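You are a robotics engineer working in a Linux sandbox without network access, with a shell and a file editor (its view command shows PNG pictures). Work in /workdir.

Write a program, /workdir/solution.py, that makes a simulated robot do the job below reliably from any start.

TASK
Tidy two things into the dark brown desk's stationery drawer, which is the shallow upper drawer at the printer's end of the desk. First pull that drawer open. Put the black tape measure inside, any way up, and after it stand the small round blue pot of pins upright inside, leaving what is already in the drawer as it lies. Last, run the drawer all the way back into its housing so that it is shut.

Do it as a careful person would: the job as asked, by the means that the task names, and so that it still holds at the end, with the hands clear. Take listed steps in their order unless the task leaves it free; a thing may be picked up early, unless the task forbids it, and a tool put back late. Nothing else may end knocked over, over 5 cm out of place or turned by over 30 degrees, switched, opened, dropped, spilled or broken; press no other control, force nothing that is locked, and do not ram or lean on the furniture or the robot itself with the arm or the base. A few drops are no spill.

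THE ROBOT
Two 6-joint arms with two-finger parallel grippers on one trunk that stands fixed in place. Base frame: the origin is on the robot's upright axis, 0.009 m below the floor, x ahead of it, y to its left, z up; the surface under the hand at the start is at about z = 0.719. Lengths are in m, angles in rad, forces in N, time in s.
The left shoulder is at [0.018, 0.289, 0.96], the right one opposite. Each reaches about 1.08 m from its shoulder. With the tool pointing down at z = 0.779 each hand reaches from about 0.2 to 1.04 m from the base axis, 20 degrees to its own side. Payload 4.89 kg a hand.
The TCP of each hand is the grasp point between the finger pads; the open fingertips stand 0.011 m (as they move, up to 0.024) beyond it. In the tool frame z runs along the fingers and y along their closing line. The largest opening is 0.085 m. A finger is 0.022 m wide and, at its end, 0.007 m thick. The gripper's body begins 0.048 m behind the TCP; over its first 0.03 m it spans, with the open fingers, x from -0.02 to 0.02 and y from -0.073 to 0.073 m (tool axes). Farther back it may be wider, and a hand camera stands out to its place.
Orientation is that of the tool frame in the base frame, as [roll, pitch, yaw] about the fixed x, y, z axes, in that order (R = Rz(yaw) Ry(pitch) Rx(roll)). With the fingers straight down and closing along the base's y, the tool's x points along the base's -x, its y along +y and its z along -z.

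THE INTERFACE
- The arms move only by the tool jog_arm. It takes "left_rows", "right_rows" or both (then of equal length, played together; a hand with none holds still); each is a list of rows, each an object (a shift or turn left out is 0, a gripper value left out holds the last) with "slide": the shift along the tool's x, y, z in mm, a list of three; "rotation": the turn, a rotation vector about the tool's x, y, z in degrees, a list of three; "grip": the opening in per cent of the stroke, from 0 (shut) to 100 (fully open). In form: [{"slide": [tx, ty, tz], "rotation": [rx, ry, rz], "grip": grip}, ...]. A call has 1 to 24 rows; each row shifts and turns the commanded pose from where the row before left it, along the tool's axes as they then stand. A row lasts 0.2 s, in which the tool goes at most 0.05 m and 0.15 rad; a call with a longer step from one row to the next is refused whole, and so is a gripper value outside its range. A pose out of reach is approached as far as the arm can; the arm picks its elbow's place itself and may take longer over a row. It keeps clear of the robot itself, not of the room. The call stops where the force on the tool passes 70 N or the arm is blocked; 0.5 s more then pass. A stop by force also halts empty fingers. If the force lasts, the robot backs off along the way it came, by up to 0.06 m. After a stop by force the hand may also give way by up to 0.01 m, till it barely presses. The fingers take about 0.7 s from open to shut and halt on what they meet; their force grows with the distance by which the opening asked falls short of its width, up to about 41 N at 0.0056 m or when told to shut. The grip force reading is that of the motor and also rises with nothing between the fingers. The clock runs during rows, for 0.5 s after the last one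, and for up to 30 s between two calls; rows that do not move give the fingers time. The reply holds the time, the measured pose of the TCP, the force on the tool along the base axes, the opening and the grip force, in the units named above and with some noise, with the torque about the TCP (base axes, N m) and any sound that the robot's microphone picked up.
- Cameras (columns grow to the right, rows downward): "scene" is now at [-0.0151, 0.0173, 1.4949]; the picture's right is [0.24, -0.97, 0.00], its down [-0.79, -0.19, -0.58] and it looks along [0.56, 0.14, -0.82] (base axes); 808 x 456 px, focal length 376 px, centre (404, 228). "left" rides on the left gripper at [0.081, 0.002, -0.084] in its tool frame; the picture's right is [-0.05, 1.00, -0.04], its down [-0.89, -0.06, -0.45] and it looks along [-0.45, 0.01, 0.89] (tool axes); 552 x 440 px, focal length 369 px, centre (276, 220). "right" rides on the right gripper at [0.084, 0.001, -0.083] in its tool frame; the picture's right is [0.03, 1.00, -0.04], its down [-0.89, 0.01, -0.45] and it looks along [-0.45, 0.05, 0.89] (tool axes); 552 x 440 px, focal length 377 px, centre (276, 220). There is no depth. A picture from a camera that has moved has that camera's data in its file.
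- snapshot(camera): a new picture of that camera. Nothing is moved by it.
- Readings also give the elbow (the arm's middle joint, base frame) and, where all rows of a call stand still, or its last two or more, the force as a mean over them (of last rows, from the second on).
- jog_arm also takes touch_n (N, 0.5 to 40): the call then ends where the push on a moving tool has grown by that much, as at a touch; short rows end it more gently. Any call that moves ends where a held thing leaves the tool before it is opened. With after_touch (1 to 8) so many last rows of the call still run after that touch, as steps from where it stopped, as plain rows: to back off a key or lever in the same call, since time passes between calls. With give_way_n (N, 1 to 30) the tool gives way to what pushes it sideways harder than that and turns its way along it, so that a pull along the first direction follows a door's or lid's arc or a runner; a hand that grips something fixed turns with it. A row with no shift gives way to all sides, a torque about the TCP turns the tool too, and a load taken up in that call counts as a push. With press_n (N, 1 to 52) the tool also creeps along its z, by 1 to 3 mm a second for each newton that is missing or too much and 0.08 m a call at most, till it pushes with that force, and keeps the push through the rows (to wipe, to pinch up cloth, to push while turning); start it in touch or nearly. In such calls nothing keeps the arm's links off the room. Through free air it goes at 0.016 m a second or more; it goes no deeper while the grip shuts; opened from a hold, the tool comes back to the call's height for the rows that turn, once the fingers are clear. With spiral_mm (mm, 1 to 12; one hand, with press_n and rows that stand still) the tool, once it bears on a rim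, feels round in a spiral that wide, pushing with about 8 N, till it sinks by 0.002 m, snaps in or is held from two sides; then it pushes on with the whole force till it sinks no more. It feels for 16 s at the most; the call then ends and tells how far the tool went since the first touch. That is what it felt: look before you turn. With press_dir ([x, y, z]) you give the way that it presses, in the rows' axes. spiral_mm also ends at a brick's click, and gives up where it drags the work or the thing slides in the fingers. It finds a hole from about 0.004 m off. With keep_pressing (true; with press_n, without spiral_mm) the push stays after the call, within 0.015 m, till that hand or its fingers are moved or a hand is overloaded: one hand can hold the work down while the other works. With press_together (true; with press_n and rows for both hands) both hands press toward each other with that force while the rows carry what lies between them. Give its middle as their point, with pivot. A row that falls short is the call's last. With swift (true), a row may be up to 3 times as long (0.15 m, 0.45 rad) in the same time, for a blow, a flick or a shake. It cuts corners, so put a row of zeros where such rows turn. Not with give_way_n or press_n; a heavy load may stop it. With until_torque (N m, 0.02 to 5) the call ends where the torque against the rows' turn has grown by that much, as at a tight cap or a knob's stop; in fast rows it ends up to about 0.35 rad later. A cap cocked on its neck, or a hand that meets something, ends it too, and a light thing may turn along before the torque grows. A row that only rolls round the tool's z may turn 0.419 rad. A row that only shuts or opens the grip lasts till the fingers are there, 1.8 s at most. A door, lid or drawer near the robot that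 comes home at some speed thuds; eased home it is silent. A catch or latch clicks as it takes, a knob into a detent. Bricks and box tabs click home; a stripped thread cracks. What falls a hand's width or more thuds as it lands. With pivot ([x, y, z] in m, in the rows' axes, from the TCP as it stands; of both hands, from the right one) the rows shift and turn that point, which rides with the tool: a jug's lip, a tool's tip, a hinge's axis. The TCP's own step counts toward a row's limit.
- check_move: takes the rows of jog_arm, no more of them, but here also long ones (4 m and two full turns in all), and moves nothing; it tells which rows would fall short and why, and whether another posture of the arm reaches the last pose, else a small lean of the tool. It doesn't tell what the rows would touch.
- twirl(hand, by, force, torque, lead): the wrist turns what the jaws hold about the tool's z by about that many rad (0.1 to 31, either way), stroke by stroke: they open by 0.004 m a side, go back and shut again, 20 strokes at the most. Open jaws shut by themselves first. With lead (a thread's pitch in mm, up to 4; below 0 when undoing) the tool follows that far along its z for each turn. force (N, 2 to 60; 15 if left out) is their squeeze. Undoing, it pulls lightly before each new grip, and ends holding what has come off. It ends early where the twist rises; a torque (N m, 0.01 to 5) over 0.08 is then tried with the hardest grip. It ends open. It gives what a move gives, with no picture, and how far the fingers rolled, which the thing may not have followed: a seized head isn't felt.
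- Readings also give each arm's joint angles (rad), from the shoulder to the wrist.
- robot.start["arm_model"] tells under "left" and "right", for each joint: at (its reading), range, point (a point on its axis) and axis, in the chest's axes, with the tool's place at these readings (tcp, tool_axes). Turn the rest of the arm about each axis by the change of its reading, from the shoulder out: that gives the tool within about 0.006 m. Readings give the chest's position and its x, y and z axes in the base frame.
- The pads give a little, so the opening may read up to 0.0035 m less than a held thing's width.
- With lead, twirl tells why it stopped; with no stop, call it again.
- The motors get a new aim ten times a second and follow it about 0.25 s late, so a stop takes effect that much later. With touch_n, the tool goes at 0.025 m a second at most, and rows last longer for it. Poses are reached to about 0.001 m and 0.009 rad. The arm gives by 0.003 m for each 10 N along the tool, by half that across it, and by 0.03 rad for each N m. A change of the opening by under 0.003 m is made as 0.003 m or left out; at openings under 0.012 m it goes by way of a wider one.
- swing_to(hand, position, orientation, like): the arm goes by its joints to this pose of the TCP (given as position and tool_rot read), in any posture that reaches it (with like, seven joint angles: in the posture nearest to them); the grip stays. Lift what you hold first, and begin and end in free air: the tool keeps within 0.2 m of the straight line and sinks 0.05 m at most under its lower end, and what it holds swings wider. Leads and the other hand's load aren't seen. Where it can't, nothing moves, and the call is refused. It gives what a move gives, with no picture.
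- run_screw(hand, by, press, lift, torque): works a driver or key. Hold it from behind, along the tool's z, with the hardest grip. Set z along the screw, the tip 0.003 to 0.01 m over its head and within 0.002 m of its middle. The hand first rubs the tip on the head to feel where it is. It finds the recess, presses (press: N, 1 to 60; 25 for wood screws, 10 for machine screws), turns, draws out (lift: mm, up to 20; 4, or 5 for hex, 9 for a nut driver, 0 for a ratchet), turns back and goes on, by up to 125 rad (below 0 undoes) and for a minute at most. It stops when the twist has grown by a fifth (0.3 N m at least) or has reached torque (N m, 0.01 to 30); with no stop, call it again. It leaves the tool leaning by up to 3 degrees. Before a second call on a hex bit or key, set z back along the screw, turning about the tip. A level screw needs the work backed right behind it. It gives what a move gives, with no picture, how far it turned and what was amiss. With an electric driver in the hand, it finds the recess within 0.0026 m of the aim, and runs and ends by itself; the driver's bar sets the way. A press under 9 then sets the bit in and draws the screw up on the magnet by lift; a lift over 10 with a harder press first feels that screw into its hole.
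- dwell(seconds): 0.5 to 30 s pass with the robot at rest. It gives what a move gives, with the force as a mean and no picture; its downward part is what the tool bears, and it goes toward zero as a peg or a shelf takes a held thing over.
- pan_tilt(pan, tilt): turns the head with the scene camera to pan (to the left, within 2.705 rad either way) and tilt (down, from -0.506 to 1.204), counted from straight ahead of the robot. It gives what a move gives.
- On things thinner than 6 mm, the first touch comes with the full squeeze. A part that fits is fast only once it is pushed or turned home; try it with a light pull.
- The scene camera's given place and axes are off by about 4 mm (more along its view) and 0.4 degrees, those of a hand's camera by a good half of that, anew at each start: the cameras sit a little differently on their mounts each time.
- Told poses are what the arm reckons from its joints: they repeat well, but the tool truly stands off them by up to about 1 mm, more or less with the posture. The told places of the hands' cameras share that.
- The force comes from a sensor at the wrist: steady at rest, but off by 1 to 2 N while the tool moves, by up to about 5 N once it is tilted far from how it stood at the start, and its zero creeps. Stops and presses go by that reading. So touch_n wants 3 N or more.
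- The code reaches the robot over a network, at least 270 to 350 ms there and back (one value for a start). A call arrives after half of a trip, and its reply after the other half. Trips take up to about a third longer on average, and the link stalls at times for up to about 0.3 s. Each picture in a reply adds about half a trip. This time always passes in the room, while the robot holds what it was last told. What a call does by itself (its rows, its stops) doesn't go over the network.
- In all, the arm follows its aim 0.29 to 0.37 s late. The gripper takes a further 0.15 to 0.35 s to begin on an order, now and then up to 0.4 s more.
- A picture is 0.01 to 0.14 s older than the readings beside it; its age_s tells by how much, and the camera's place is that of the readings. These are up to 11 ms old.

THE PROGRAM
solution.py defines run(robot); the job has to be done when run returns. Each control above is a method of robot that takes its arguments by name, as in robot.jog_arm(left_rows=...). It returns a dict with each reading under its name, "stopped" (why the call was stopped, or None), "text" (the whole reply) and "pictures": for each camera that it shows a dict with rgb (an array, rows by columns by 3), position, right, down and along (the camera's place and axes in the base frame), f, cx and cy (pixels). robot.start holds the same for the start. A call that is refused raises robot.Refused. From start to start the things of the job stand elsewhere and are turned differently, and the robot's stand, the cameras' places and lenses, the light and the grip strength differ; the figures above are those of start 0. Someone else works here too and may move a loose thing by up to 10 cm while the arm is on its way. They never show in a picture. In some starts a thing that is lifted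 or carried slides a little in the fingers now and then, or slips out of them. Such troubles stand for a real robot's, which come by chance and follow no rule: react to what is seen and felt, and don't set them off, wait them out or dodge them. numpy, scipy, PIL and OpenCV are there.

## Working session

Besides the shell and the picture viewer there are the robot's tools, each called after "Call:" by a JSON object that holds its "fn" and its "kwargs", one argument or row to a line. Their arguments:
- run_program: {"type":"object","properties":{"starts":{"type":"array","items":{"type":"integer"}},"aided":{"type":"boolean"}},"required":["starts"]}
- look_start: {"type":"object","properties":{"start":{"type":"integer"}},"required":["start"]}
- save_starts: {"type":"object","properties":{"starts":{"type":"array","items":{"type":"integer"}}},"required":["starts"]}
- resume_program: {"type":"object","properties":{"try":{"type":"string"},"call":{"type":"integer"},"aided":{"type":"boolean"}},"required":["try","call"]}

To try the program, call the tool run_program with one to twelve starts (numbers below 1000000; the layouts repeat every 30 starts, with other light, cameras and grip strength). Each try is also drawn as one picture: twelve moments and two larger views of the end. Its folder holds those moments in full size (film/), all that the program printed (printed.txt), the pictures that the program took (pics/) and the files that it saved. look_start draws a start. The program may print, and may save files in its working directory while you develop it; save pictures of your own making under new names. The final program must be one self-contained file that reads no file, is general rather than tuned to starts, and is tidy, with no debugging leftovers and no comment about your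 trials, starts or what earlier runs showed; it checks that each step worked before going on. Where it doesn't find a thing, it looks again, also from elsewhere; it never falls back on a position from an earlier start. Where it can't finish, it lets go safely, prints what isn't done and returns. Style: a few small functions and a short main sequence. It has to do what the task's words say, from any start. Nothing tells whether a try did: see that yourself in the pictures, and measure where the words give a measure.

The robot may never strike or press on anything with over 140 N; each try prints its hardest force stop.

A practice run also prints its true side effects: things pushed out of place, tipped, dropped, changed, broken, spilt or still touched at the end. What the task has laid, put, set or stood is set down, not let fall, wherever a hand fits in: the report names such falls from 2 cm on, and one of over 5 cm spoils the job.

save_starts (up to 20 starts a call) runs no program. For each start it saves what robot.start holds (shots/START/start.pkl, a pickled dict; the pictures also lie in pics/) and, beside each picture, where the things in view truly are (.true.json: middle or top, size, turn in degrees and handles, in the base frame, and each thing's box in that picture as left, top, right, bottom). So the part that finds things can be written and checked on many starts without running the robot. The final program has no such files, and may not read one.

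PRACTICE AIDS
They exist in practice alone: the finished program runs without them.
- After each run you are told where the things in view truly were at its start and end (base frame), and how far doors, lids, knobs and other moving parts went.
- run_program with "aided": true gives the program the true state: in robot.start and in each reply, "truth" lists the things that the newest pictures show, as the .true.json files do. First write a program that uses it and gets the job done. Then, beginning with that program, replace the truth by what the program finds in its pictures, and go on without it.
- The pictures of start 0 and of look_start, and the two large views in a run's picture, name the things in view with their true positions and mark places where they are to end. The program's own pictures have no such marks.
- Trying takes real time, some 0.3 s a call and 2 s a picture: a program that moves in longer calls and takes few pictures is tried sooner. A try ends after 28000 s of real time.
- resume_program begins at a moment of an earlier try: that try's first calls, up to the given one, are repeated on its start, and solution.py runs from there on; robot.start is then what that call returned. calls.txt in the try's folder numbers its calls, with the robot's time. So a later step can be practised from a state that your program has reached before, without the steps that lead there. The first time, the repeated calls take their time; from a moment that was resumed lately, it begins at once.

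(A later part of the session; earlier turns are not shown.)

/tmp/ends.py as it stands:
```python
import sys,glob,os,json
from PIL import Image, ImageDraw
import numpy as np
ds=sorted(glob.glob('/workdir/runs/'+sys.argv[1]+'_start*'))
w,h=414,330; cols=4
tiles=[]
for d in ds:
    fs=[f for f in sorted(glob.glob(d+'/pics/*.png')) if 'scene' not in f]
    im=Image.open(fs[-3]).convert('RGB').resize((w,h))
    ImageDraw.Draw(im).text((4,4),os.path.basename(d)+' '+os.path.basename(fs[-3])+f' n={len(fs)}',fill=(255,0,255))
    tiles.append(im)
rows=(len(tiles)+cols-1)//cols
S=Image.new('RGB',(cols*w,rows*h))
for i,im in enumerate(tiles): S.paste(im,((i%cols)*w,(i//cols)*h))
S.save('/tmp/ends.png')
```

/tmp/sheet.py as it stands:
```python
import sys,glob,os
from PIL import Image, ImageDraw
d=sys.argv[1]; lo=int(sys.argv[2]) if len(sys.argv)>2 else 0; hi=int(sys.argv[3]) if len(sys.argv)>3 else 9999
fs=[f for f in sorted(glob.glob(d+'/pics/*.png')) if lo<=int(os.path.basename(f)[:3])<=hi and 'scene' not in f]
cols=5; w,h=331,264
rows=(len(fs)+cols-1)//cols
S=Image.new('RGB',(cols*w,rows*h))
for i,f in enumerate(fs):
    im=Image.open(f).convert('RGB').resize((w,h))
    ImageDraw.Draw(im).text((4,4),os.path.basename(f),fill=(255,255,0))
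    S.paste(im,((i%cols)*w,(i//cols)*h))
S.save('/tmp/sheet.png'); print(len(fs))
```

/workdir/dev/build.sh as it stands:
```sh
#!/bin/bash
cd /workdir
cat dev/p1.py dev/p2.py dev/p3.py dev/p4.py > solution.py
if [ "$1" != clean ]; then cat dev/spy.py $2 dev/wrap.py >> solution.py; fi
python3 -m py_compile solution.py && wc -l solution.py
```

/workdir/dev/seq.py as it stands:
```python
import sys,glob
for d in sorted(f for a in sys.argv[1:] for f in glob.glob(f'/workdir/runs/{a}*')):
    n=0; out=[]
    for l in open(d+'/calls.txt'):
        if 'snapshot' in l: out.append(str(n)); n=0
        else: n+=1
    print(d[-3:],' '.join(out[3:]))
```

Call:
{"fn": "run_program", "kwargs": {
  "starts": [328,350,351,352,353,354,355,356,357,358,359]
}}

```text
start 328: the program ran to its end; ended at 226 s after 91 calls; force stops 0; side effects: none; picture: runs/042_start328/film.png
truly, at the start (base frame, m): desk right top drawer middle [0.795, -0.264, 0.549], slid to 0.0 (shut 0.0, open 0.38); tape measure middle [1.031, -0.042, 0.735], turned 117.0 degrees; pot of pins middle [0.698, -0.155, 0.724], turned 77.0 degrees; copy holder middle [0.963, -0.532, 1.006], turned -131.0 degrees; desk right writing slide middle [0.818, -0.284, 0.653], slid to 0.0 (shut 0.0, open 0.3); stapler arm middle [0.978, -0.472, 0.743], turned to -0.0 degrees (shut 0.0, open 9.0); stapler middle [0.979, -0.472, 0.718], turned -169.0 degrees; office chair seat middle [0.609, 0.579, 0.736], turned to -0.0 degrees (shut 0.0, open 360.0)
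truly, at the end (base frame, m): desk right top drawer middle [0.795, -0.264, 0.549], slid to 0.0 (shut 0.0, open 0.38); tape measure middle [0.739, -0.334, 0.556], turned -71.0 degrees; pot of pins middle [0.913, -0.247, 0.545], turned 111.0 degrees; sticky notes middle [0.634, -0.273, 0.528], turned -92.0 degrees; desk right writing slide middle [0.818, -0.284, 0.653], slid to 0.0 (shut 0.0, open 0.3); calculator middle [0.809, -0.144, 0.533], turned -131.0 degrees
truly, parts that move: desk right top drawer slides from 0 (shut) to 380 (open) mm: 0 at the start, 0 to 362.7 on the way, 0 at the end; desk right writing slide slides from 0 (shut) to 300 (open) mm: 0 at the start, 0 to 0 on the way, 0 at the end; stapler arm turns from 0 (shut) to 9 (open) degrees: -0 at the start, -0 to -0 on the way, -0 at the end; office chair seat turns from 0 (shut) to 360 (open) degrees: -0 at the start, -0 to -0 on the way, -0 at the end; desk right file drawer slides from 0 (shut) to 400 (open) mm: -0 at the start, -0 to -0 on the way, -0 at the end
Done: both things are in the drawer, and it is shut.

start 350: the program ran to its end; ended at 200 s after 82 calls; force stops 0; side effects: none; picture: runs/042_start350/film.png
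truly, at the start (base frame, m): desk right top drawer middle [0.789, -0.296, 0.559], slid to 0.0 (shut 0.0, open 0.38); tape measure middle [0.797, -0.06, 0.746], turned 65.0 degrees; pot of pins middle [0.588, -0.274, 0.735], turned 114.0 degrees; desk right writing slide middle [0.809, -0.318, 0.663], slid to 0.0 (shut 0.0, open 0.3); copy holder middle [0.926, -0.581, 1.016], turned -137.0 degrees; stapler arm middle [0.968, -0.506, 0.753], turned to -0.0 degrees (shut 0.0, open 9.0); stapler middle [0.969, -0.505, 0.728], turned -164.0 degrees; computer mouse middle [1.075, -0.363, 0.731], turned -157.0 degrees
truly, at the end (base frame, m): desk right top drawer middle [0.789, -0.296, 0.559], slid to -0.0 (shut 0.0, open 0.38); tape measure middle [0.914, -0.287, 0.567], turned -2.0 degrees; pot of pins middle [0.728, -0.354, 0.556], turned 109.0 degrees; sticky notes middle [0.639, -0.289, 0.538], turned -116.0 degrees; desk right writing slide middle [0.809, -0.318, 0.663], slid to 0.0 (shut 0.0, open 0.3); calculator middle [0.806, -0.174, 0.543], turned -139.0 degrees; wire spool middle [0.993, 0.012, 0.737], turned -47.0 degrees
truly, parts that move: desk right top drawer slides from 0 (shut) to 380 (open) mm: 0 at the start, 0 to 365.2 on the way, -0 at the end; desk right writing slide slides from 0 (shut) to 300 (open) mm: 0 at the start, 0 to 0 on the way, 0 at the end; stapler arm turns from 0 (shut) to 9 (open) degrees: -0 at the start, -0 to -0 on the way, -0 at the end; desk right file drawer slides from 0 (shut) to 400 (open) mm: 0 at the start, 0 to 0 on the way, 0 at the end; printer power switch turns from 0 (shut) to 18 (open) degrees: -0 at the start, -0 to -0 on the way, -0 at the end
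Done: both things are in the drawer, and it is shut.

start 351: the program ran to its end; ended at 213 s after 89 calls; force stops 0; side effects: none; picture: runs/042_start351/film.png
truly, at the start (base frame, m): desk right top drawer middle [0.835, -0.235, 0.552], slid to 0.0 (shut 0.0, open 0.38); tape measure middle [0.718, -0.185, 0.738], turned 147.0 degrees; pot of pins middle [0.694, -0.322, 0.727], turned -175.0 degrees; copy holder middle [1.014, -0.496, 1.009], turned -128.0 degrees; desk right writing slide middle [0.858, -0.253, 0.656], slid to 0.0 (shut 0.0, open 0.3); stapler arm middle [1.024, -0.457, 0.746], turned to -0.0 degrees (shut 0.0, open 9.0); stapler middle [1.024, -0.456, 0.721], turned -122.0 degrees
truly, at the end (base frame, m): desk right top drawer middle [0.835, -0.235, 0.552], slid to -0.0 (shut 0.0, open 0.38); tape measure middle [0.857, -0.261, 0.559], turned 142.0 degrees; pot of pins middle [0.768, -0.303, 0.548], turned -178.0 degrees; desk right writing slide middle [0.858, -0.253, 0.656], slid to 0.0 (shut 0.0, open 0.3); calculator middle [0.839, -0.103, 0.536], turned -144.0 degrees
truly, parts that move: desk right top drawer slides from 0 (shut) to 380 (open) mm: 0 at the start, 0 to 362.2 on the way, -0 at the end; desk right writing slide slides from 0 (shut) to 300 (open) mm: 0 at the start, 0 to 0 on the way, 0 at the end; stapler arm turns from 0 (shut) to 9 (open) degrees: -0 at the start, -0 to -0 on the way, -0 at the end; desk right file drawer slides from 0 (shut) to 400 (open) mm: 0 at the start, 0 to 0 on the way, 0 at the end; desk lamp power switch turns from 0 (shut) to 18 (open) degrees: -0 at the start, -0 to -0 on the way, -0 at the end; printer power switch turns from 0 (shut) to 18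 (open) degrees: -0 at the start, -0 to -0 on the way, -0 at the end
Done: both things are in the drawer, and it is shut.

start 352: the program ran to its end; ended at 224 s after 96 calls; force stops 0; side effects: none; picture: runs/042_start352/film.png
truly, at the start (base frame, m): desk right top drawer middle [0.852, -0.285, 0.559], slid to 0.0 (shut 0.0, open 0.38); tape measure middle [0.944, -0.293, 0.745], turned 157.0 degrees; pot of pins middle [0.786, -0.108, 0.734], turned -68.0 degrees; copy holder middle [0.987, -0.571, 1.016], turned -137.0 degrees; desk right writing slide middle [0.872, -0.307, 0.663], slid to 0.0 (shut 0.0, open 0.3)
truly, at the end (base frame, m): desk right top drawer middle [0.852, -0.285, 0.559], slid to 0.0 (shut 0.0, open 0.38); tape measure middle [0.9, -0.325, 0.566], turned 164.0 degrees; pot of pins middle [0.783, -0.335, 0.555], turned -73.0 degrees; desk right writing slide middle [0.872, -0.307, 0.663], slid to 0.0 (shut 0.0, open 0.3); calculator middle [0.882, -0.159, 0.543], turned -127.0 degrees
truly, parts that move: desk right top drawer slides from 0 (shut) to 380 (open) mm: 0 at the start, 0 to 364 on the way, 0 at the end; desk right writing slide slides from 0 (shut) to 300 (open) mm: 0 at the start, 0 to 0 on the way, 0 at the end; desk right file drawer slides from 0 (shut) to 400 (open) mm: 0 at the start, 0 to 0 on the way, 0 at the end; stapler arm turns from 0 (shut) to 9 (open) degrees: -0 at the start, -0 to -0 on the way, -0 at the end
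Done: both things are in the drawer, and it is shut.

start 353: the program ran to its end; ended at 293 s after 104 calls; force stops 0; side effects: none; picture: runs/042_start353/film.png
truly, at the start (base frame, m): desk right top drawer middle [0.665, -0.317, 0.547], slid to 0.0 (shut 0.0, open 0.38); tape measure middle [1.078, -0.358, 0.734], turned -29.0 degrees; pot of pins middle [0.862, -0.341, 0.723], turned 125.0 degrees; copy holder middle [0.596, -0.626, 1.004], turned -175.0 degrees; desk right writing slide middle [0.668, -0.347, 0.651], slid to 0.0 (shut 0.0, open 0.3); stapler arm middle [0.65, -0.635, 0.741], turned to -0.0 degrees (shut 0.0, open 9.0); stapler middle [0.652, -0.635, 0.716], turned 155.0 degrees
truly, at the end (base frame, m): desk right top drawer middle [0.665, -0.317, 0.547], slid to 0.0 (shut 0.0, open 0.38); tape measure middle [0.673, -0.36, 0.555], turned -84.0 degrees; desk right writing slide middle [0.668, -0.347, 0.651], slid to 0.0 (shut 0.0, open 0.3)
truly, parts that move: desk right top drawer slides from 0 (shut) to 380 (open) mm: 0 at the start, 0 to 359.6 on the way, 0 at the end; desk right writing slide slides from 0 (shut) to 300 (open) mm: 0 at the start, 0 to 0 on the way, 0 at the end; stapler arm turns from 0 (shut) to 9 (open) degrees: -0 at the start, -0 to -0 on the way, -0 at the end; desk right file drawer slides from 0 (shut) to 400 (open) mm: 0 at the start, 0 to 0 on the way, 0 at the end; desk lamp power switch turns from 0 (shut) to 18 (open) degrees: -0 at the start, -0 to -0 on the way, -0 at the end
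Done: both things are in the drawer, and it is shut.

start 354: the program ran to its end; ended at 212 s after 92 calls; force stops 0; side effects: none; picture: runs/042_start354/film.png
truly, at the start (base frame, m): desk right top drawer middle [0.784, -0.27, 0.558], slid to 0.0 (shut 0.0, open 0.38); tape measure middle [0.791, -0.278, 0.745], turned 126.0 degrees; pot of pins middle [1.029, -0.26, 0.734], turned -166.0 degrees; copy holder middle [0.941, -0.544, 1.015], turned -133.0 degrees; desk right writing slide middle [0.805, -0.29, 0.662], slid to 0.0 (shut 0.0, open 0.3)
truly, at the end (base frame, m): desk right top drawer middle [0.784, -0.27, 0.558], slid to 0.0 (shut 0.0, open 0.38); tape measure middle [0.855, -0.311, 0.566], turned 122.0 degrees; pot of pins middle [0.71, -0.343, 0.555], turned 167.0 degrees; sticky notes middle [0.627, -0.274, 0.537], turned -139.0 degrees; desk right writing slide middle [0.805, -0.29, 0.662], slid to 0.0 (shut 0.0, open 0.3); calculator middle [0.807, -0.152, 0.542], turned -147.0 degrees
truly, parts that move: desk right top drawer slides from 0 (shut) to 380 (open) mm: 0 at the start, 0 to 364.5 on the way, 0 at the end; desk right writing slide slides from 0 (shut) to 300 (open) mm: 0 at the start, 0 to 0 on the way, 0 at the end; desk right file drawer slides from 0 (shut) to 400 (open) mm: 0 at the start, 0 to 0 on the way, 0 at the end; stapler arm turns from 0 (shut) to 9 (open) degrees: -0 at the start, -0 to -0 on the way, -0 at the end; desk lamp head turns from -20 (shut) to 30 (open) degrees: 0.3 at the start, 0.3 to 0.3 on the way, 0.3 at the end
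Done: both things are in the drawer, and it is shut.

start 355: the program ran to its end; ended at 228 s after 93 calls; force stops 0; side effects: none; picture: runs/042_start355/film.png
truly, at the start (base frame, m): desk right top drawer middle [0.814, -0.233, 0.553], slid to 0.0 (shut 0.0, open 0.38); tape measure middle [0.992, -0.202, 0.739], turned -49.0 degrees; pot of pins middle [0.747, -0.146, 0.728], turned -92.0 degrees; desk right writing slide middle [0.837, -0.251, 0.657], slid to 0.0 (shut 0.0, open 0.3); wire spool middle [1.002, 0.001, 0.731], turned -40.0 degrees; copy holder middle [0.986, -0.498, 1.01], turned -130.0 degrees
truly, at the end (base frame, m): desk right top drawer middle [0.814, -0.233, 0.553], slid to 0.0 (shut 0.0, open 0.38); tape measure middle [0.869, -0.271, 0.56], turned -54.0 degrees; pot of pins middle [0.74, -0.262, 0.549], turned -93.0 degrees; desk right writing slide middle [0.837, -0.251, 0.657], slid to 0.0 (shut 0.0, open 0.3); calculator middle [0.821, -0.108, 0.537], turned -130.0 degrees; wire spool middle [1.002, 0.001, 0.731], turned -40.0 degrees
truly, parts that move: desk right top drawer slides from 0 (shut) to 380 (open) mm: 0 at the start, 0 to 367.9 on the way, 0 at the end; desk right writing slide slides from 0 (shut) to 300 (open) mm: 0 at the start, 0 to 0 on the way, 0 at the end; desk right file drawer slides from 0 (shut) to 400 (open) mm: 0 at the start, 0 to 0 on the way, 0 at the end; stapler arm turns from 0 (shut) to 9 (open) degrees: -0 at the start, -0 to -0 on the way, -0 at the end
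Done: both things are in the drawer, and it is shut.

start 356: the program ran to its end; ended at 203 s after 85 calls; force stops 0; side effects: none; picture: runs/042_start356/film.png
truly, at the start (base frame, m): desk right top drawer middle [0.86, -0.361, 0.558], slid to 0.0 (shut 0.0, open 0.38); tape measure middle [0.973, -0.017, 0.744], turned 91.0 degrees; pot of pins middle [0.939, -0.353, 0.733], turned -64.0 degrees
truly, at the end (base frame, m): desk right top drawer middle [0.86, -0.361, 0.558], slid to 0.0 (shut 0.0, open 0.38); tape measure middle [0.871, -0.397, 0.565], turned 25.0 degrees; pot of pins middle [0.96, -0.362, 0.554], turned 40.0 degrees; sticky notes middle [0.706, -0.351, 0.537], turned -151.0 degrees; desk right writing slide middle [0.879, -0.384, 0.662], slid to 0.0 (shut 0.0, open 0.3); usb stick middle [0.813, -0.321, 0.536], turned 166.0 degrees; calculator middle [0.888, -0.244, 0.542], turned -142.0 degrees; wire spool middle [1.062, -0.187, 0.736], turned -50.0 degrees
truly, parts that move: desk right top drawer slides from 0 (shut) to 380 (open) mm: 0 at the start, 0 to 363.8 on the way, 0 at the end; desk right writing slide slides from 0 (shut) to 300 (open) mm: 0 at the start, 0 to 0 on the way, 0 at the end; desk right file drawer slides from 0 (shut) to 400 (open) mm: 0 at the start, 0 to 0 on the way, 0 at the end; stapler arm turns from 0 (shut) to 9 (open) degrees: -0 at the start, -0 to -0 on the way, -0 at the end
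Done: both things are in the drawer, and it is shut.

start 357: the program ran to its end; ended at 239 s after 98 calls; force stops 0; side effects: none; picture: runs/042_start357/film.png
truly, at the start (base frame, m): desk right top drawer middle [0.838, -0.265, 0.554], slid to 0.0 (shut 0.0, open 0.38); tape measure middle [0.936, 0.054, 0.741], turned -88.0 degrees; pot of pins middle [0.96, -0.183, 0.73], turned -162.0 degrees; copy holder middle [1.008, -0.531, 1.011], turned -130.0 degrees; desk right writing slide middle [0.861, -0.284, 0.658], slid to 0.0 (shut 0.0, open 0.3)
truly, at the end (base frame, m): desk right top drawer middle [0.838, -0.265, 0.554], slid to 0.0 (shut 0.0, open 0.38); tape measure middle [0.86, -0.294, 0.544], turned -69.0 degrees; pot of pins middle [0.755, -0.322, 0.551], turned -60.0 degrees; sticky notes middle [0.68, -0.275, 0.533], turned -122.0 degrees; desk right writing slide middle [0.861, -0.284, 0.658], slid to 0.0 (shut 0.0, open 0.3); calculator middle [0.849, -0.141, 0.538], turned -127.0 degrees
truly, parts that move: desk right top drawer slides from 0 (shut) to 380 (open) mm: 0 at the start, 0 to 364.4 on the way, 0 at the end; desk right writing slide slides from 0 (shut) to 300 (open) mm: 0 at the start, 0 to 0 on the way, 0 at the end; desk right file drawer slides from 0 (shut) to 400 (open) mm: 0 at the start, 0 to 0 on the way, 0 at the end; stapler arm turns from 0 (shut) to 9 (open) degrees: -0 at the start, -0 to -0 on the way, -0 at the end
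Done: both things are in the drawer, and it is shut.

start 358: the program ran to its end; ended at 321 s after 128 calls; force stops 0; side effects: none; picture: runs/042_start358/film.png
truly, at the start (base frame, m): desk right top drawer middle [0.743, -0.319, 0.564], slid to 0.0 (shut 0.0, open 0.38); tape measure middle [1.067, -0.329, 0.751], turned 72.0 degrees; pot of pins middle [0.752, -0.173, 0.74], turned 32.0 degrees; copy holder middle [0.672, -0.627, 1.021], turned -176.0 degrees; desk right writing slide middle [0.745, -0.349, 0.668], slid to 0.0 (shut 0.0, open 0.3); stapler arm middle [0.725, -0.595, 0.758], turned to -0.0 degrees (shut 0.0, open 9.0); stapler middle [0.726, -0.596, 0.733], turned 146.0 degrees; felt pen middle [1.018, -0.593, 0.969], turned 154.0 degrees
truly, at the end (base frame, m): desk right top drawer middle [0.743, -0.319, 0.564], slid to -0.0 (shut 0.0, open 0.38); desk right writing slide middle [0.745, -0.349, 0.668], slid to 0.0 (shut 0.0, open 0.3)
truly, parts that move: desk right top drawer slides from 0 (shut) to 380 (open) mm: 0 at the start, 0 to 372.2 on the way, -0 at the end; desk right writing slide slides from 0 (shut) to 300 (open) mm: 0 at the start, 0 to 0 on the way, 0 at the end; stapler arm turns from 0 (shut) to 9 (open) degrees: -0 at the start, -0 to -0 on the way, -0 at the end; desk right file drawer slides from 0 (shut) to 400 (open) mm: -0 at the start, -0 to -0 on the way, -0 at the end; desk lamp head turns from -20 (shut) to 30 (open) degrees: 0.3 at the start, 0.3 to 0.3 on the way, 0.3 at the end
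Done: both things are in the drawer, and it is shut.

start 359: the program ran to its end; ended at 191 s after 81 calls; force stops 0; side effects: none; picture: runs/042_start359/film.png
truly, at the start (base frame, m): desk right top drawer middle [0.874, -0.365, 0.564], slid to 0.0 (shut 0.0, open 0.38); tape measure middle [0.84, -0.254, 0.75], turned -84.0 degrees; pot of pins middle [0.926, -0.332, 0.739], turned 10.0 degrees; desk right writing slide middle [0.893, -0.388, 0.668], slid to 0.0 (shut 0.0, open 0.3)
truly, at the end (base frame, m): desk right top drawer middle [0.874, -0.365, 0.564], slid to 0.0 (shut 0.0, open 0.38); tape measure middle [0.822, -0.454, 0.571], turned -94.0 degrees; pot of pins middle [0.954, -0.381, 0.56], turned 5.0 degrees; desk right writing slide middle [0.893, -0.388, 0.668], slid to 0.0 (shut 0.0, open 0.3); calculator middle [0.904, -0.244, 0.548], turned -143.0 degrees
truly, parts that move: desk right top drawer slides from 0 (shut) to 380 (open) mm: 0 at the start, 0 to 366.6 on the way, 0 at the end; desk right writing slide slides from 0 (shut) to 300 (open) mm: 0 at the start, 0 to 0 on the way, 0 at the end; desk right file drawer slides from 0 (shut) to 400 (open) mm: 0 at the start, 0 to 0 on the way, 0 at the end; stapler arm turns from 0 (shut) to 9 (open) degrees: -0 at the start, -0 to -0 on the way, -0 at the end
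Done: both things are in the drawer, and it is shut.
```

```bash
cd /workdir && cp solution.py dev/solution_v042.py.txt && cp /tmp/ends.py /tmp/sheet.py dev/ && python3 dev/seq.py 042 && python3 dev/ends.py 042
```

```text
328 1 1 1 1 8 1 1 1 1 1 13 1 1 1 1 1 1 1 13 1 10 1
350 1 1 1 8 1 1 1 2 13 1 1 1 1 13 1 10 1
351 1 1 1 1 8 1 1 1 1 13 1 1 1 1 1 1 1 13 1 10 1
352 1 1 1 1 8 1 1 1 3 13 1 1 1 1 6 1 1 13 1 10 1
353 1 3 1 8 1 4 6 1 4 13 1 3 4 1 13 1 13 1
354 1 1 1 1 8 1 1 3 1 13 1 1 1 1 1 4 13 1 10 1
355 1 1 1 1 7 8 1 1 1 3 13 1 1 1 1 13 1 10 1
356 1 1 1 1 8 1 1 1 1 1 13 1 1 1 1 13 1 10 1
357 1 1 1 1 8 1 1 1 1 1 8 1 1 13 1 1 1 1 13 1 10 1
358 1 3 1 8 3 1 4 1 1 9 1 14 1 1 1 1 1 1 1 10 1 2 13 1 13 1
359 1 1 1 8 1 1 1 1 13 1 1 1 1 13 1 10 1
```

View /tmp/ends.png

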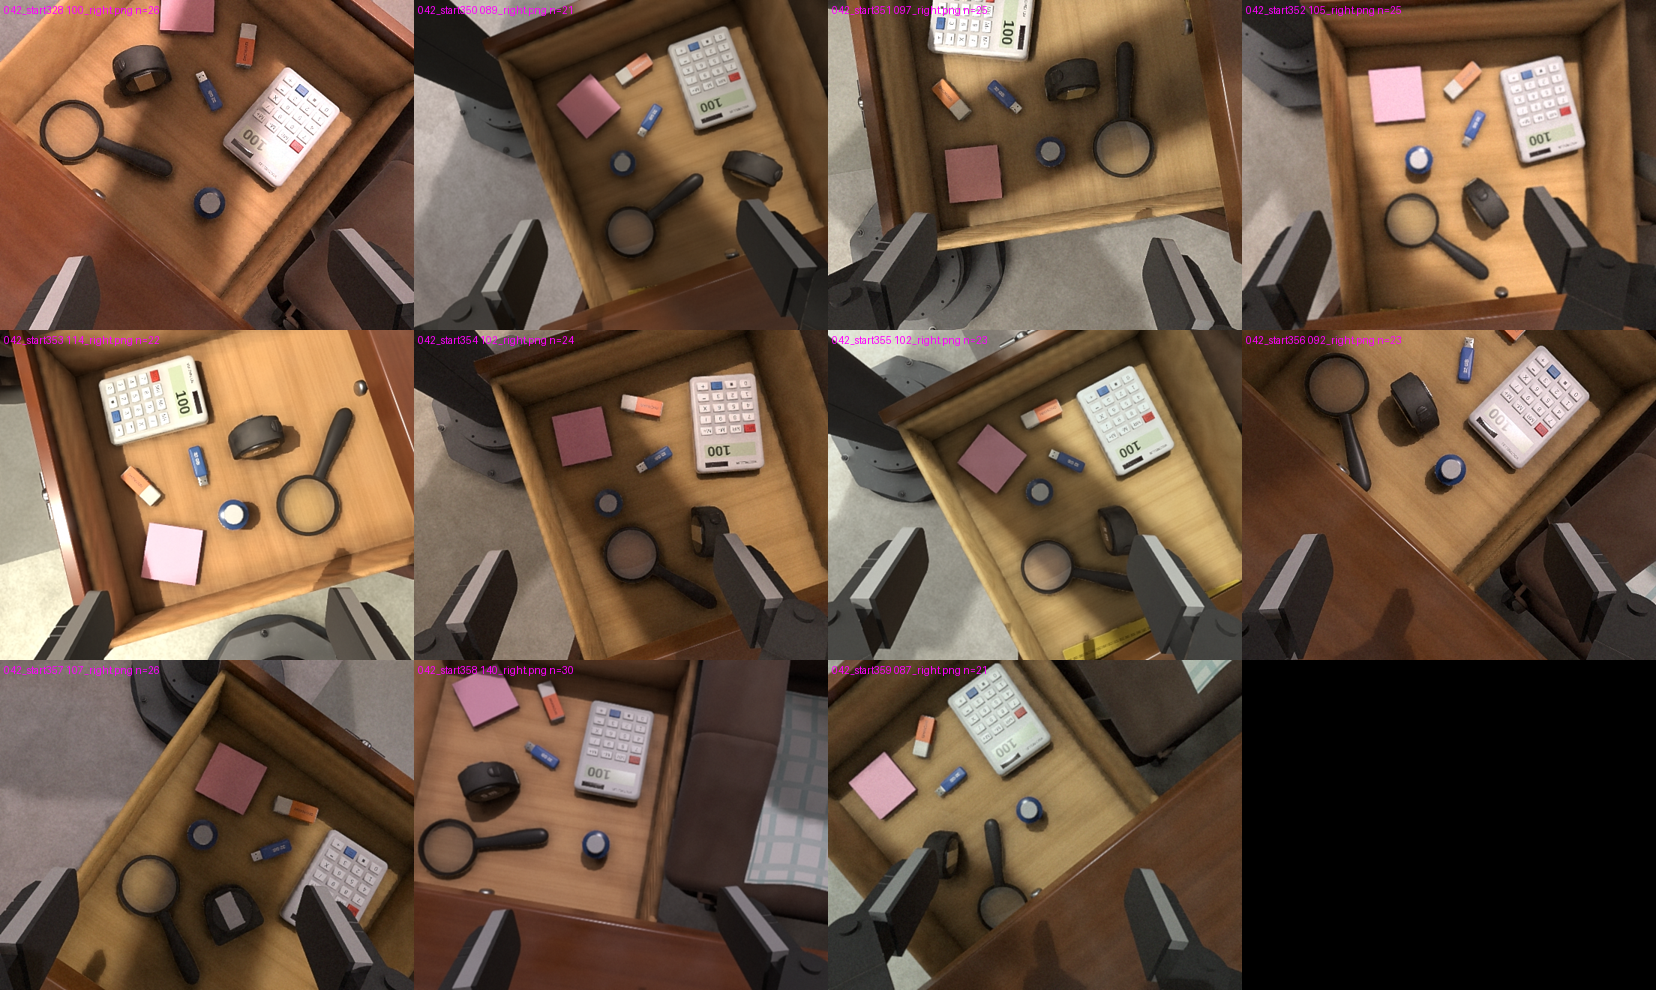

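```bash
cd /workdir && cat > dev/x_drawer.py <<'EOF'


def put_away(body, thing, drawer):
    pass
EOF
dev/build.sh spy dev/x_drawer.py; for f in runs/0[234]*/log.txt; do python3 - "$f" <<'EOF'
import sys,re,numpy as np
L=[l for l in open(sys.argv[1]) if ' move<run_drawer<open' in l]
if L:
    n=lambda s:[float(v) for v in re.findall(r'-?\d+\.\d*',s)]
    l=L[0]; print(sys.argv[1].split('start')[1].split('/')[0],round(np.linalg.norm(n(l.split('F[')[1])[:3])),round(n(l.split(' w')[1])[1]),len(L))
EOF
done | sort -n -u -k1,1 | awk '{printf "%s:F%s/g%s/%s ",$1,$2,$3,$4}'
```

```text
989 solution.py
2:F11/g23/1 4:F14/g43/1 5:F14/g33/1 6:F17/g36/1 7:F12/g37/1 15:F12/g40/1 16:F13/g44/1 17:F12/g37/1 23:F15/g42/1 26:F10/g23/1 27:F9/g40/1 33:F14/g39/1 88:F10/g36/1 93:F16/g20/1 167:F14/g40/1 301:F14/g21/1 303:F12/g43/1 304:F10/g36/1 308:F12/g30/1 328:F15/g40/1 
```

Call:
{"fn": "run_program", "kwargs": {
  "starts": [302,355],
  "aided": true
}}

```text
start 302: the program ran to its end; ended at 88 s after 39 calls; force stops 0; side effects: none; picture: runs/043_start302/film.png
truly, at the start (base frame, m): desk right top drawer middle [0.84, -0.398, 0.565], slid to 0.0 (shut 0.0, open 0.38); tape measure middle [1.006, -0.464, 0.752], turned -85.0 degrees; pot of pins middle [0.884, -0.317, 0.741], turned -99.0 degrees; desk right writing slide middle [0.859, -0.421, 0.669], slid to 0.0 (shut 0.0, open 0.3); copy holder middle [0.957, -0.692, 1.022], turned -141.0 degrees
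truly, at the end (base frame, m): desk right top drawer middle [0.84, -0.398, 0.565], slid to -0.0 (shut 0.0, open 0.38); tape measure middle [1.006, -0.464, 0.752], turned -85.0 degrees; pot of pins middle [0.884, -0.317, 0.741], turned -99.0 degrees; sticky notes middle [0.696, -0.383, 0.544], turned -101.0 degrees; desk right writing slide middle [0.859, -0.421, 0.669], slid to 0.0 (shut 0.0, open 0.3); wire spool middle [0.996, -0.266, 0.743], turned -51.0 degrees; calculator middle [0.872, -0.273, 0.549], turned -142.0 degrees
truly, parts that move: desk right top drawer slides from 0 (shut) to 380 (open) mm: 0 at the start, 0 to 360.5 on the way, -0 at the end; desk right writing slide slides from 0 (shut) to 300 (open) mm: 0 at the start, 0 to 0 on the way, 0 at the end; desk right file drawer slides from 0 (shut) to 400 (open) mm: 0 at the start, 0 to 0 on the way, 0 at the end
Done: both things are in the drawer, and it is shut. 11 pics

start 355: the program ran to its end; ended at 94 s after 39 calls; force stops 0; side effects: none; picture: runs/043_start355/film.png
truly, at the start (base frame, m): desk right top drawer middle [0.814, -0.233, 0.553], slid to 0.0 (shut 0.0, open 0.38); tape measure middle [0.992, -0.202, 0.739], turned -49.0 degrees; pot of pins middle [0.747, -0.146, 0.728], turned -92.0 degrees; desk right writing slide middle [0.837, -0.251, 0.657], slid to 0.0 (shut 0.0, open 0.3); wire spool middle [1.002, 0.001, 0.731], turned -40.0 degrees; copy holder middle [0.986, -0.498, 1.01], turned -130.0 degrees
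truly, at the end (base frame, m): desk right top drawer middle [0.814, -0.233, 0.553], slid to -0.0 (shut 0.0, open 0.38); tape measure middle [0.992, -0.202, 0.739], turned -49.0 degrees; pot of pins middle [0.747, -0.146, 0.728], turned -92.0 degrees; desk right writing slide middle [0.837, -0.251, 0.657], slid to 0.0 (shut 0.0, open 0.3); calculator middle [0.821, -0.108, 0.537], turned -130.0 degrees; wire spool middle [1.002, 0.001, 0.731], turned -40.0 degrees
truly, parts that move: desk right top drawer slides from 0 (shut) to 380 (open) mm: 0 at the start, 0 to 363.4 on the way, -0 at the end; desk right writing slide slides from 0 (shut) to 300 (open) mm: 0 at the start, 0 to 0 on the way, 0 at the end; desk right file drawer slides from 0 (shut) to 400 (open) mm: 0 at the start, 0 to 0 on the way, 0 at the end
Done: both things are in the drawer, and it is shut. 11 pics
```

```bash
cd /workdir && dev/build.sh clean; for s in 302 355; do grep -h "take_bar\|run_drawer\|## bar\|shut_drawer" runs/043_start$s/log.txt | grep -v "release_bar\|snap\|find_bar" | cut -c1-175; echo; done
```

```text
911 solution.py
## bar [-1.628  0.233  2.995] 0.78
  29.8 r move<take_bar<run_drawer 4 p[0.6778, -0.2062, 0.6314] F[1.1, -0.2, 0.8] w0.0852 g0.0   
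  31.8 r move<take_bar<run_drawer 2 p[0.687, -0.2177, 0.6063] F[1.2, 0.0, 0.7] w0.0852 g0.0   
  33.9 r grip<take_bar<run_drawer 1 p[0.6892, -0.2139, 0.6081] F[6.4, 7.2, 3.4] w0.0696 g21.7   
  39.6 r move<run_drawer<open_drawer 24 p[0.4598, 0.0683, 0.613] F[6.6, -11.7, -0.1] w0.0696 g21.8   
  54.6 r move<travel<shut_drawer 11 p[0.4622, 0.0646, 0.83] F[0.6, -0.4, 0.4] w0.0852 g0.1   
  57.1 r move<take_bar<run_drawer 8 p[0.452, 0.076, 0.631] F[0.2, -0.3, -0.1] w0.0852 g0.0   
  59.1 r move<take_bar<run_drawer 2 p[0.4619, 0.0649, 0.6061] F[-0.2, -0.7, 0.3] w0.0852 g0.0   
  61.2 r grip<take_bar<run_drawer 1 p[0.4622, 0.0648, 0.6061] F[-0.3, -0.6, 0.6] w0.0696 g21.5   
  66.5 r move<run_drawer<shut_drawer 22 p[0.6783, -0.1995, 0.6048] F[-8.4, 9.3, 0.5] w0.0696 g21.7   
  72.2 r move<shut_drawer 24 p[0.6883, -0.2119, 0.6048] F[-11.8, 6.0, 0.7] w0.0696 g21.5   
  75.9 r move<shut_drawer 24 p[0.6952, -0.2204, 0.6044] F[1.1, 1.6, 0.8] w0.0696 g21.5 stopped in row 15 (right hand): the force on the tool changed by as much as was asked; t
## bar [-1.75   0.125  0.009] 0.78
  87.6 r move<rise<shut_drawer 6 p[0.6331, -0.1519, 0.8302] F[1.6, -0.3, -0.6] w0.0852 g0.0   

## bar [-2.238 -4.95  -7.305] 0.84
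  32.5 r move<take_bar<run_drawer 4 p[0.619, -0.0764, 0.6206] F[-0.4, -1.1, -0.4] w0.0852 g0.1   
  34.6 r move<take_bar<run_drawer 2 p[0.6302, -0.0864, 0.596] F[0.0, -1.0, -0.1] w0.0852 g0.1   
  37.1 r grip<take_bar<run_drawer 1 p[0.6321, -0.0824, 0.5974] F[0.9, 3.0, 3.4] w0.0696 g26.8   
  43.0 r move<run_drawer<open_drawer 24 p[0.3522, 0.1487, 0.6001] F[10.1, -9.6, 1.6] w0.0696 g26.7   
  59.6 r move<travel<shut_drawer 11 p[0.3547, 0.1453, 0.8205] F[0.6, -0.2, 0.5] w0.0852 g0.0   
  62.2 r move<take_bar<run_drawer 8 p[0.3439, 0.1548, 0.6199] F[0.0, -0.7, -0.1] w0.0852 g0.0   
  64.4 r move<take_bar<run_drawer 2 p[0.355, 0.1467, 0.5962] F[0.0, -0.3, 0.4] w0.0852 g0.0   
  66.7 r grip<take_bar<run_drawer 1 p[0.3548, 0.1467, 0.5961] F[-0.3, -1.4, 0.6] w0.0696 g27.1   
  72.1 r move<run_drawer<shut_drawer 22 p[0.6194, -0.0721, 0.5952] F[-10.4, 7.1, -0.3] w0.0696 g26.7   
  78.2 r move<shut_drawer 24 p[0.6314, -0.0821, 0.595] F[-7.7, 9.6, -0.2] w0.0696 g26.5   
  81.4 r move<shut_drawer 24 p[0.6373, -0.0868, 0.5948] F[0.1, 4.5, -0.8] w0.0696 g26.6 stopped in row 12 (right hand): the force on the tool changed by as much as was asked; 
## bar [-2.498  0.092  0.289] 0.84
  93.7 r move<rise<shut_drawer 6 p[0.5659, -0.0329, 0.8198] F[0.3, -1.1, -0.7] w0.0852 g0.0   
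```

```bash
cd /workdir && cmp solution.py dev/solution_v042.py.txt && echo same
```

```text
same
```

Call:
{"fn": "run_program", "kwargs": {
  "starts": [330,331,332,333,334,335,336,337,338,339]
}}

```text
start 330: the program ran to its end; ended at 200 s after 83 calls; force stops 0; side effects: none; picture: runs/044_start330/film.png
truly, at the start (base frame, m): desk right top drawer middle [0.863, -0.277, 0.561], slid to 0.0 (shut 0.0, open 0.38); tape measure middle [1.047, -0.24, 0.747], turned 27.0 degrees; pot of pins middle [0.809, -0.174, 0.736], turned -60.0 degrees; desk right writing slide middle [0.884, -0.297, 0.665], slid to 0.0 (shut 0.0, open 0.3)
truly, at the end (base frame, m): desk right top drawer middle [0.863, -0.277, 0.561], slid to -0.0 (shut 0.0, open 0.38); tape measure middle [0.796, -0.354, 0.568], turned -177.0 degrees; pot of pins middle [0.961, -0.262, 0.557], turned -53.0 degrees; sticky notes middle [0.712, -0.281, 0.54], turned -107.0 degrees; desk right writing slide middle [0.884, -0.297, 0.665], slid to 0.0 (shut 0.0, open 0.3); calculator middle [0.88, -0.152, 0.545], turned -126.0 degrees
truly, parts that move: desk right top drawer slides from 0 (shut) to 380 (open) mm: 0 at the start, 0 to 368.7 on the way, -0 at the end; desk right writing slide slides from 0 (shut) to 300 (open) mm: 0 at the start, 0 to 0 on the way, 0 at the end; desk right file drawer slides from 0 (shut) to 400 (open) mm: 0 at the start, 0 to 0 on the way, 0 at the end; stapler arm turns from 0 (shut) to 9 (open) degrees: -0 at the start, -0 to -0 on the way, -0 at the end
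Done: both things are in the drawer, and it is shut.

start 331: the program ran to its end; ended at 188 s after 81 calls; force stops 0; side effects: none; picture: runs/044_start331/film.png
truly, at the start (base frame, m): desk right top drawer middle [0.838, -0.306, 0.547], slid to 0.0 (shut 0.0, open 0.38); tape measure middle [0.857, -0.303, 0.734], turned -131.0 degrees; pot of pins middle [0.967, -0.274, 0.723], turned -86.0 degrees
truly, at the end (base frame, m): desk right top drawer middle [0.838, -0.306, 0.547], slid to -0.0 (shut 0.0, open 0.38); tape measure middle [0.796, -0.378, 0.555], turned -132.0 degrees; pot of pins middle [0.929, -0.298, 0.544], turned -61.0 degrees; sticky notes middle [0.693, -0.313, 0.526], turned -179.0 degrees; desk right writing slide middle [0.86, -0.326, 0.652], slid to 0.0 (shut 0.0, open 0.3); calculator middle [0.857, -0.186, 0.531], turned -139.0 degrees; wire spool middle [1.0, -0.119, 0.725], turned -42.0 degrees
truly, parts that move: desk right top drawer slides from 0 (shut) to 380 (open) mm: 0 at the start, 0 to 364.1 on the way, -0 at the end; desk right writing slide slides from 0 (shut) to 300 (open) mm: 0 at the start, 0 to 0 on the way, 0 at the end; desk right file drawer slides from 0 (shut) to 400 (open) mm: 0 at the start, 0 to 0 on the way, 0 at the end; stapler arm turns from 0 (shut) to 9 (open) degrees: -0 at the start, -0 to -0 on the way, -0 at the end
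Done: both things are in the drawer, and it is shut.

start 332: the program ran to its end; ended at 282 s after 108 calls; force stops 0; side effects: none; picture: runs/044_start332/film.png
truly, at the start (base frame, m): desk right top drawer middle [0.84, -0.398, 0.566], slid to 0.0 (shut 0.0, open 0.38); tape measure middle [1.006, -0.464, 0.753], turned -85.0 degrees; pot of pins middle [0.884, -0.317, 0.742], turned -99.0 degrees
truly, at the end (base frame, m): desk right top drawer middle [0.84, -0.398, 0.566], slid to 0.0 (shut 0.0, open 0.38); pot of pins middle [0.813, -0.447, 0.563], turned -105.0 degrees; sticky notes middle [0.696, -0.383, 0.545], turned -101.0 degrees; desk right writing slide middle [0.859, -0.421, 0.67], slid to 0.0 (shut 0.0, open 0.3); wire spool middle [0.996, -0.266, 0.744], turned -51.0 degrees; calculator middle [0.872, -0.273, 0.55], turned -142.0 degrees
truly, parts that move: desk right top drawer slides from 0 (shut) to 380 (open) mm: 0 at the start, 0 to 366.1 on the way, 0 at the end; desk right writing slide slides from 0 (shut) to 300 (open) mm: 0 at the start, 0 to 0 on the way, 0 at the end; desk right file drawer slides from 0 (shut) to 400 (open) mm: 0 at the start, 0 to 0 on the way, 0 at the end; stapler arm turns from 0 (shut) to 9 (open) degrees: -0 at the start, -0 to -0 on the way, -0 at the end
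Done: both things are in the drawer, and it is shut.

start 333: the program ran to its end; ended at 240 s after 94 calls; force stops 0; side effects: none; picture: runs/044_start333/film.png
truly, at the start (base frame, m): desk right top drawer middle [0.55, -0.48, 0.548], slid to 0.0 (shut 0.0, open 0.38); tape measure middle [0.993, -0.616, 0.735], turned 126.0 degrees; pot of pins middle [0.699, -0.605, 0.724], turned -134.0 degrees; copy holder middle [0.422, -0.77, 1.005], turned 174.0 degrees; stapler arm middle [0.455, -0.737, 0.742], turned to -0.0 degrees (shut 0.0, open 9.0); desk right writing slide middle [0.547, -0.51, 0.652], slid to 0.0 (shut 0.0, open 0.3); stapler middle [0.455, -0.739, 0.717], turned 98.0 degrees
truly, at the end (base frame, m): desk right top drawer middle [0.55, -0.48, 0.548], slid to 0.0 (shut 0.0, open 0.38); tape measure middle [0.619, -0.55, 0.556], turned 99.0 degrees; pot of pins middle [0.502, -0.524, 0.545], turned -127.0 degrees; sticky notes middle [0.463, -0.356, 0.527], turned 174.0 degrees; desk right writing slide middle [0.547, -0.51, 0.652], slid to 0.0 (shut 0.0, open 0.3); calculator middle [0.66, -0.407, 0.532], turned 170.0 degrees
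truly, parts that move: desk right top drawer slides from 0 (shut) to 380 (open) mm: 0 at the start, 0 to 363.6 on the way, 0 at the end; stapler arm turns from 0 (shut) to 9 (open) degrees: -0 at the start, -0 to -0 on the way, -0 at the end; desk right writing slide slides from 0 (shut) to 300 (open) mm: 0 at the start, 0 to 0 on the way, 0 at the end; desk right file drawer slides from 0 (shut) to 400 (open) mm: 0 at the start, 0 to 0 on the way, 0 at the end; desk lamp power switch turns from 0 (shut) to 18 (open) degrees: -0 at the start, -0 to -0 on the way, -0 at the end; desk lamp head turns from -20 (shut) to 30 (open) degrees: 0.3 at the start, 0.3 to 0.3 on the way, 0.3 at the end
Done: both things are in the drawer, and it is shut.

start 334: the program ran to its end; ended at 243 s after 99 calls; force stops 0; side effects: none; picture: runs/044_start334/film.png
truly, at the start (base frame, m): desk right top drawer middle [0.858, -0.21, 0.566], slid to 0.0 (shut 0.0, open 0.38); tape measure middle [0.826, -0.267, 0.753], turned -15.0 degrees; pot of pins middle [0.856, -0.384, 0.742], turned 80.0 degrees; copy holder middle [1.032, -0.475, 1.023], turned -129.0 degrees; desk right writing slide middle [0.881, -0.229, 0.67], slid to 0.0 (shut 0.0, open 0.3)
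truly, at the end (base frame, m): desk right top drawer middle [0.858, -0.21, 0.566], slid to 0.0 (shut 0.0, open 0.38); tape measure middle [0.818, -0.295, 0.574], turned -9.0 degrees; pot of pins middle [0.97, -0.227, 0.563], turned 90.0 degrees; sticky notes middle [0.708, -0.222, 0.545], turned -108.0 degrees; desk right writing slide middle [0.881, -0.229, 0.67], slid to 0.0 (shut 0.0, open 0.3); calculator middle [0.866, -0.087, 0.55], turned -127.0 degrees; wire spool middle [1.002, -0.028, 0.744], turned -39.0 degrees
truly, parts that move: desk right top drawer slides from 0 (shut) to 380 (open) mm: 0 at the start, 0 to 368.2 on the way, 0 at the end; desk right writing slide slides from 0 (shut) to 300 (open) mm: 0 at the start, 0 to 0 on the way, 0 at the end; desk right file drawer slides from 0 (shut) to 400 (open) mm: 0 at the start, 0 to 0 on the way, 0 at the end; stapler arm turns from 0 (shut) to 9 (open) degrees: -0 at the start, -0 to -0 on the way, -0 at the end; printer power switch turns from 0 (shut) to 18 (open) degrees: -0 at the start, -0 to -0 on the way, -0 at the end
Done: both things are in the drawer, and it is shut.

start 335: the program ran to its end; ended at 207 s after 83 calls; force stops 0; side effects: none; picture: runs/044_start335/film.png
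truly, at the start (base frame, m): desk right top drawer middle [0.794, -0.325, 0.56], slid to 0.0 (shut 0.0, open 0.38); tape measure middle [1.049, -0.127, 0.746], turned 57.0 degrees; pot of pins middle [0.783, -0.245, 0.735], turned 62.0 degrees
truly, at the end (base frame, m): desk right top drawer middle [0.794, -0.325, 0.56], slid to 0.0 (shut 0.0, open 0.38); tape measure middle [0.747, -0.39, 0.567], turned -156.0 degrees; pot of pins middle [0.884, -0.335, 0.556], turned 56.0 degrees; sticky notes middle [0.641, -0.31, 0.539], turned -157.0 degrees; desk right writing slide middle [0.813, -0.348, 0.664], slid to 0.0 (shut 0.0, open 0.3); calculator middle [0.826, -0.204, 0.544], turned -141.0 degrees
truly, parts that move: desk right top drawer slides from 0 (shut) to 380 (open) mm: 0 at the start, 0 to 367.5 on the way, 0 at the end; desk right writing slide slides from 0 (shut) to 300 (open) mm: 0 at the start, 0 to 0 on the way, 0 at the end; desk right file drawer slides from 0 (shut) to 400 (open) mm: 0 at the start, 0 to 0 on the way, 0 at the end; stapler arm turns from 0 (shut) to 9 (open) degrees: -0 at the start, -0 to -0 on the way, -0 at the end
Done: both things are in the drawer, and it is shut.

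start 336: the program ran to its end; ended at 195 s after 83 calls; force stops 0; side effects: none; picture: runs/044_start336/film.png
truly, at the start (base frame, m): desk right top drawer middle [0.854, -0.396, 0.564], slid to 0.0 (shut 0.0, open 0.38); tape measure middle [0.944, -0.313, 0.75], turned -23.0 degrees; pot of pins middle [0.851, -0.158, 0.739], turned 23.0 degrees; copy holder middle [0.971, -0.69, 1.021], turned -141.0 degrees; desk right writing slide middle [0.872, -0.419, 0.668], slid to 0.0 (shut 0.0, open 0.3)
truly, at the end (base frame, m): desk right top drawer middle [0.854, -0.396, 0.564], slid to 0.0 (shut 0.0, open 0.38); tape measure middle [0.978, -0.395, 0.571], turned -6.0 degrees; pot of pins middle [0.792, -0.451, 0.56], turned 21.0 degrees; desk right writing slide middle [0.872, -0.419, 0.668], slid to 0.0 (shut 0.0, open 0.3); calculator middle [0.891, -0.272, 0.548], turned -152.0 degrees; wire spool middle [1.047, -0.233, 0.742], turned -51.0 degrees
truly, parts that move: desk right top drawer slides from 0 (shut) to 380 (open) mm: 0 at the start, 0 to 367.2 on the way, 0 at the end; desk right writing slide slides from 0 (shut) to 300 (open) mm: 0 at the start, 0 to 0 on the way, 0 at the end; desk right file drawer slides from 0 (shut) to 400 (open) mm: 0 at the start, 0 to 0 on the way, 0 at the end; stapler arm turns from 0 (shut) to 9 (open) degrees: -0 at the start, -0 to -0 on the way, -0 at the end
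Done: both things are in the drawer, and it is shut.

start 337: the program ran to its end; ended at 196 s after 83 calls; force stops 0; side effects: none; picture: runs/044_start337/film.png
truly, at the start (base frame, m): desk right top drawer middle [0.817, -0.242, 0.557], slid to 0.0 (shut 0.0, open 0.38); tape measure middle [0.731, -0.139, 0.744], turned 59.0 degrees; pot of pins middle [0.882, -0.21, 0.733], turned 54.0 degrees; desk right writing slide middle [0.84, -0.261, 0.661], slid to 0.0 (shut 0.0, open 0.3); copy holder middle [0.982, -0.512, 1.014], turned -131.0 degrees; stapler arm middle [0.98, -0.438, 0.751], turned to -0.0 degrees (shut 0.0, open 9.0)
truly, at the end (base frame, m): desk right top drawer middle [0.817, -0.242, 0.557], slid to 0.0 (shut 0.0, open 0.38); tape measure middle [0.765, -0.331, 0.565], turned 64.0 degrees; pot of pins middle [0.928, -0.236, 0.554], turned 124.0 degrees; wire spool middle [0.941, -0.094, 0.735], turned -41.0 degrees; desk right writing slide middle [0.84, -0.261, 0.661], slid to 0.0 (shut 0.0, open 0.3); calculator middle [0.84, -0.12, 0.541], turned -124.0 degrees
truly, parts that move: desk right top drawer slides from 0 (shut) to 380 (open) mm: 0 at the start, 0 to 361.8 on the way, 0 at the end; desk right writing slide slides from 0 (shut) to 300 (open) mm: 0 at the start, 0 to 0 on the way, 0 at the end; stapler arm turns from 0 (shut) to 9 (open) degrees: -0 at the start, -0 to -0 on the way, -0 at the end; desk right file drawer slides from 0 (shut) to 400 (open) mm: 0 at the start, 0 to 0 on the way, 0 at the end
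Done: both things are in the drawer, and it is shut.

start 338: the program ran to its end; ended at 230 s after 96 calls; force stops 0; side effects: none; picture: runs/044_start338/film.png
truly, at the start (base frame, m): desk right top drawer middle [0.779, -0.343, 0.554], slid to 0.0 (shut 0.0, open 0.38); tape measure middle [0.779, -0.142, 0.74], turned -155.0 degrees; pot of pins middle [0.686, -0.366, 0.729], turned -85.0 degrees; desk right writing slide middle [0.8, -0.364, 0.658], slid to 0.0 (shut 0.0, open 0.3)
truly, at the end (base frame, m): desk right top drawer middle [0.779, -0.343, 0.554], slid to -0.0 (shut 0.0, open 0.38); tape measure middle [0.903, -0.33, 0.561], turned 179.0 degrees; pot of pins middle [0.69, -0.388, 0.55], turned -81.0 degrees; desk right writing slide middle [0.8, -0.364, 0.658], slid to 0.0 (shut 0.0, open 0.3); calculator middle [0.794, -0.221, 0.538], turned -148.0 degrees
truly, parts that move: desk right top drawer slides from 0 (shut) to 380 (open) mm: 0 at the start, 0 to 365.1 on the way, -0 at the end; desk right writing slide slides from 0 (shut) to 300 (open) mm: 0 at the start, 0 to 0 on the way, 0 at the end; desk right file drawer slides from 0 (shut) to 400 (open) mm: 0 at the start, 0 to 0 on the way, 0 at the end; stapler arm turns from 0 (shut) to 9 (open) degrees: -0 at the start, -0 to -0 on the way, -0 at the end; printer power switch turns from 0 (shut) to 18 (open) degrees: -0 at the start, -0 to -0 on the way, -0 at the end
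Done: both things are in the drawer, and it is shut.

start 339: the program ran to its end; ended at 269 s after 102 calls; force stops 0; side effects: none; picture: runs/044_start339/film.png
truly, at the start (base frame, m): desk right top drawer middle [0.781, -0.415, 0.548], slid to 0.0 (shut 0.0, open 0.38); tape measure middle [0.897, -0.398, 0.735], turned -70.0 degrees; pot of pins middle [0.982, -0.362, 0.724], turned -2.0 degrees; desk right writing slide middle [0.799, -0.438, 0.652], slid to 0.0 (shut 0.0, open 0.3)
truly, at the end (base frame, m): desk right top drawer middle [0.781, -0.415, 0.548], slid to 0.0 (shut 0.0, open 0.38); tape measure middle [0.719, -0.467, 0.556], turned -66.0 degrees; pot of pins middle [0.907, -0.414, 0.545], turned -6.0 degrees; desk right writing slide middle [0.799, -0.438, 0.652], slid to 0.0 (shut 0.0, open 0.3); calculator middle [0.82, -0.302, 0.532], turned -128.0 degrees
truly, parts that move: desk right top drawer slides from 0 (shut) to 380 (open) mm: 0 at the start, 0 to 366.6 on the way, 0 at the end; desk right writing slide slides from 0 (shut) to 300 (open) mm: 0 at the start, 0 to 0 on the way, 0 at the end; desk right file drawer slides from 0 (shut) to 400 (open) mm: 0 at the start, 0 to 0 on the way, 0 at the end; stapler arm turns from 0 (shut) to 9 (open) degrees: -0 at the start, -0 to -0 on the way, -0 at the end; desk lamp power switch turns from 0 (shut) to 18 (open) degrees: -0 at the start, -0 to -0 on the way, -0 at the end
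Done: both things are in the drawer, and it is shut.
```

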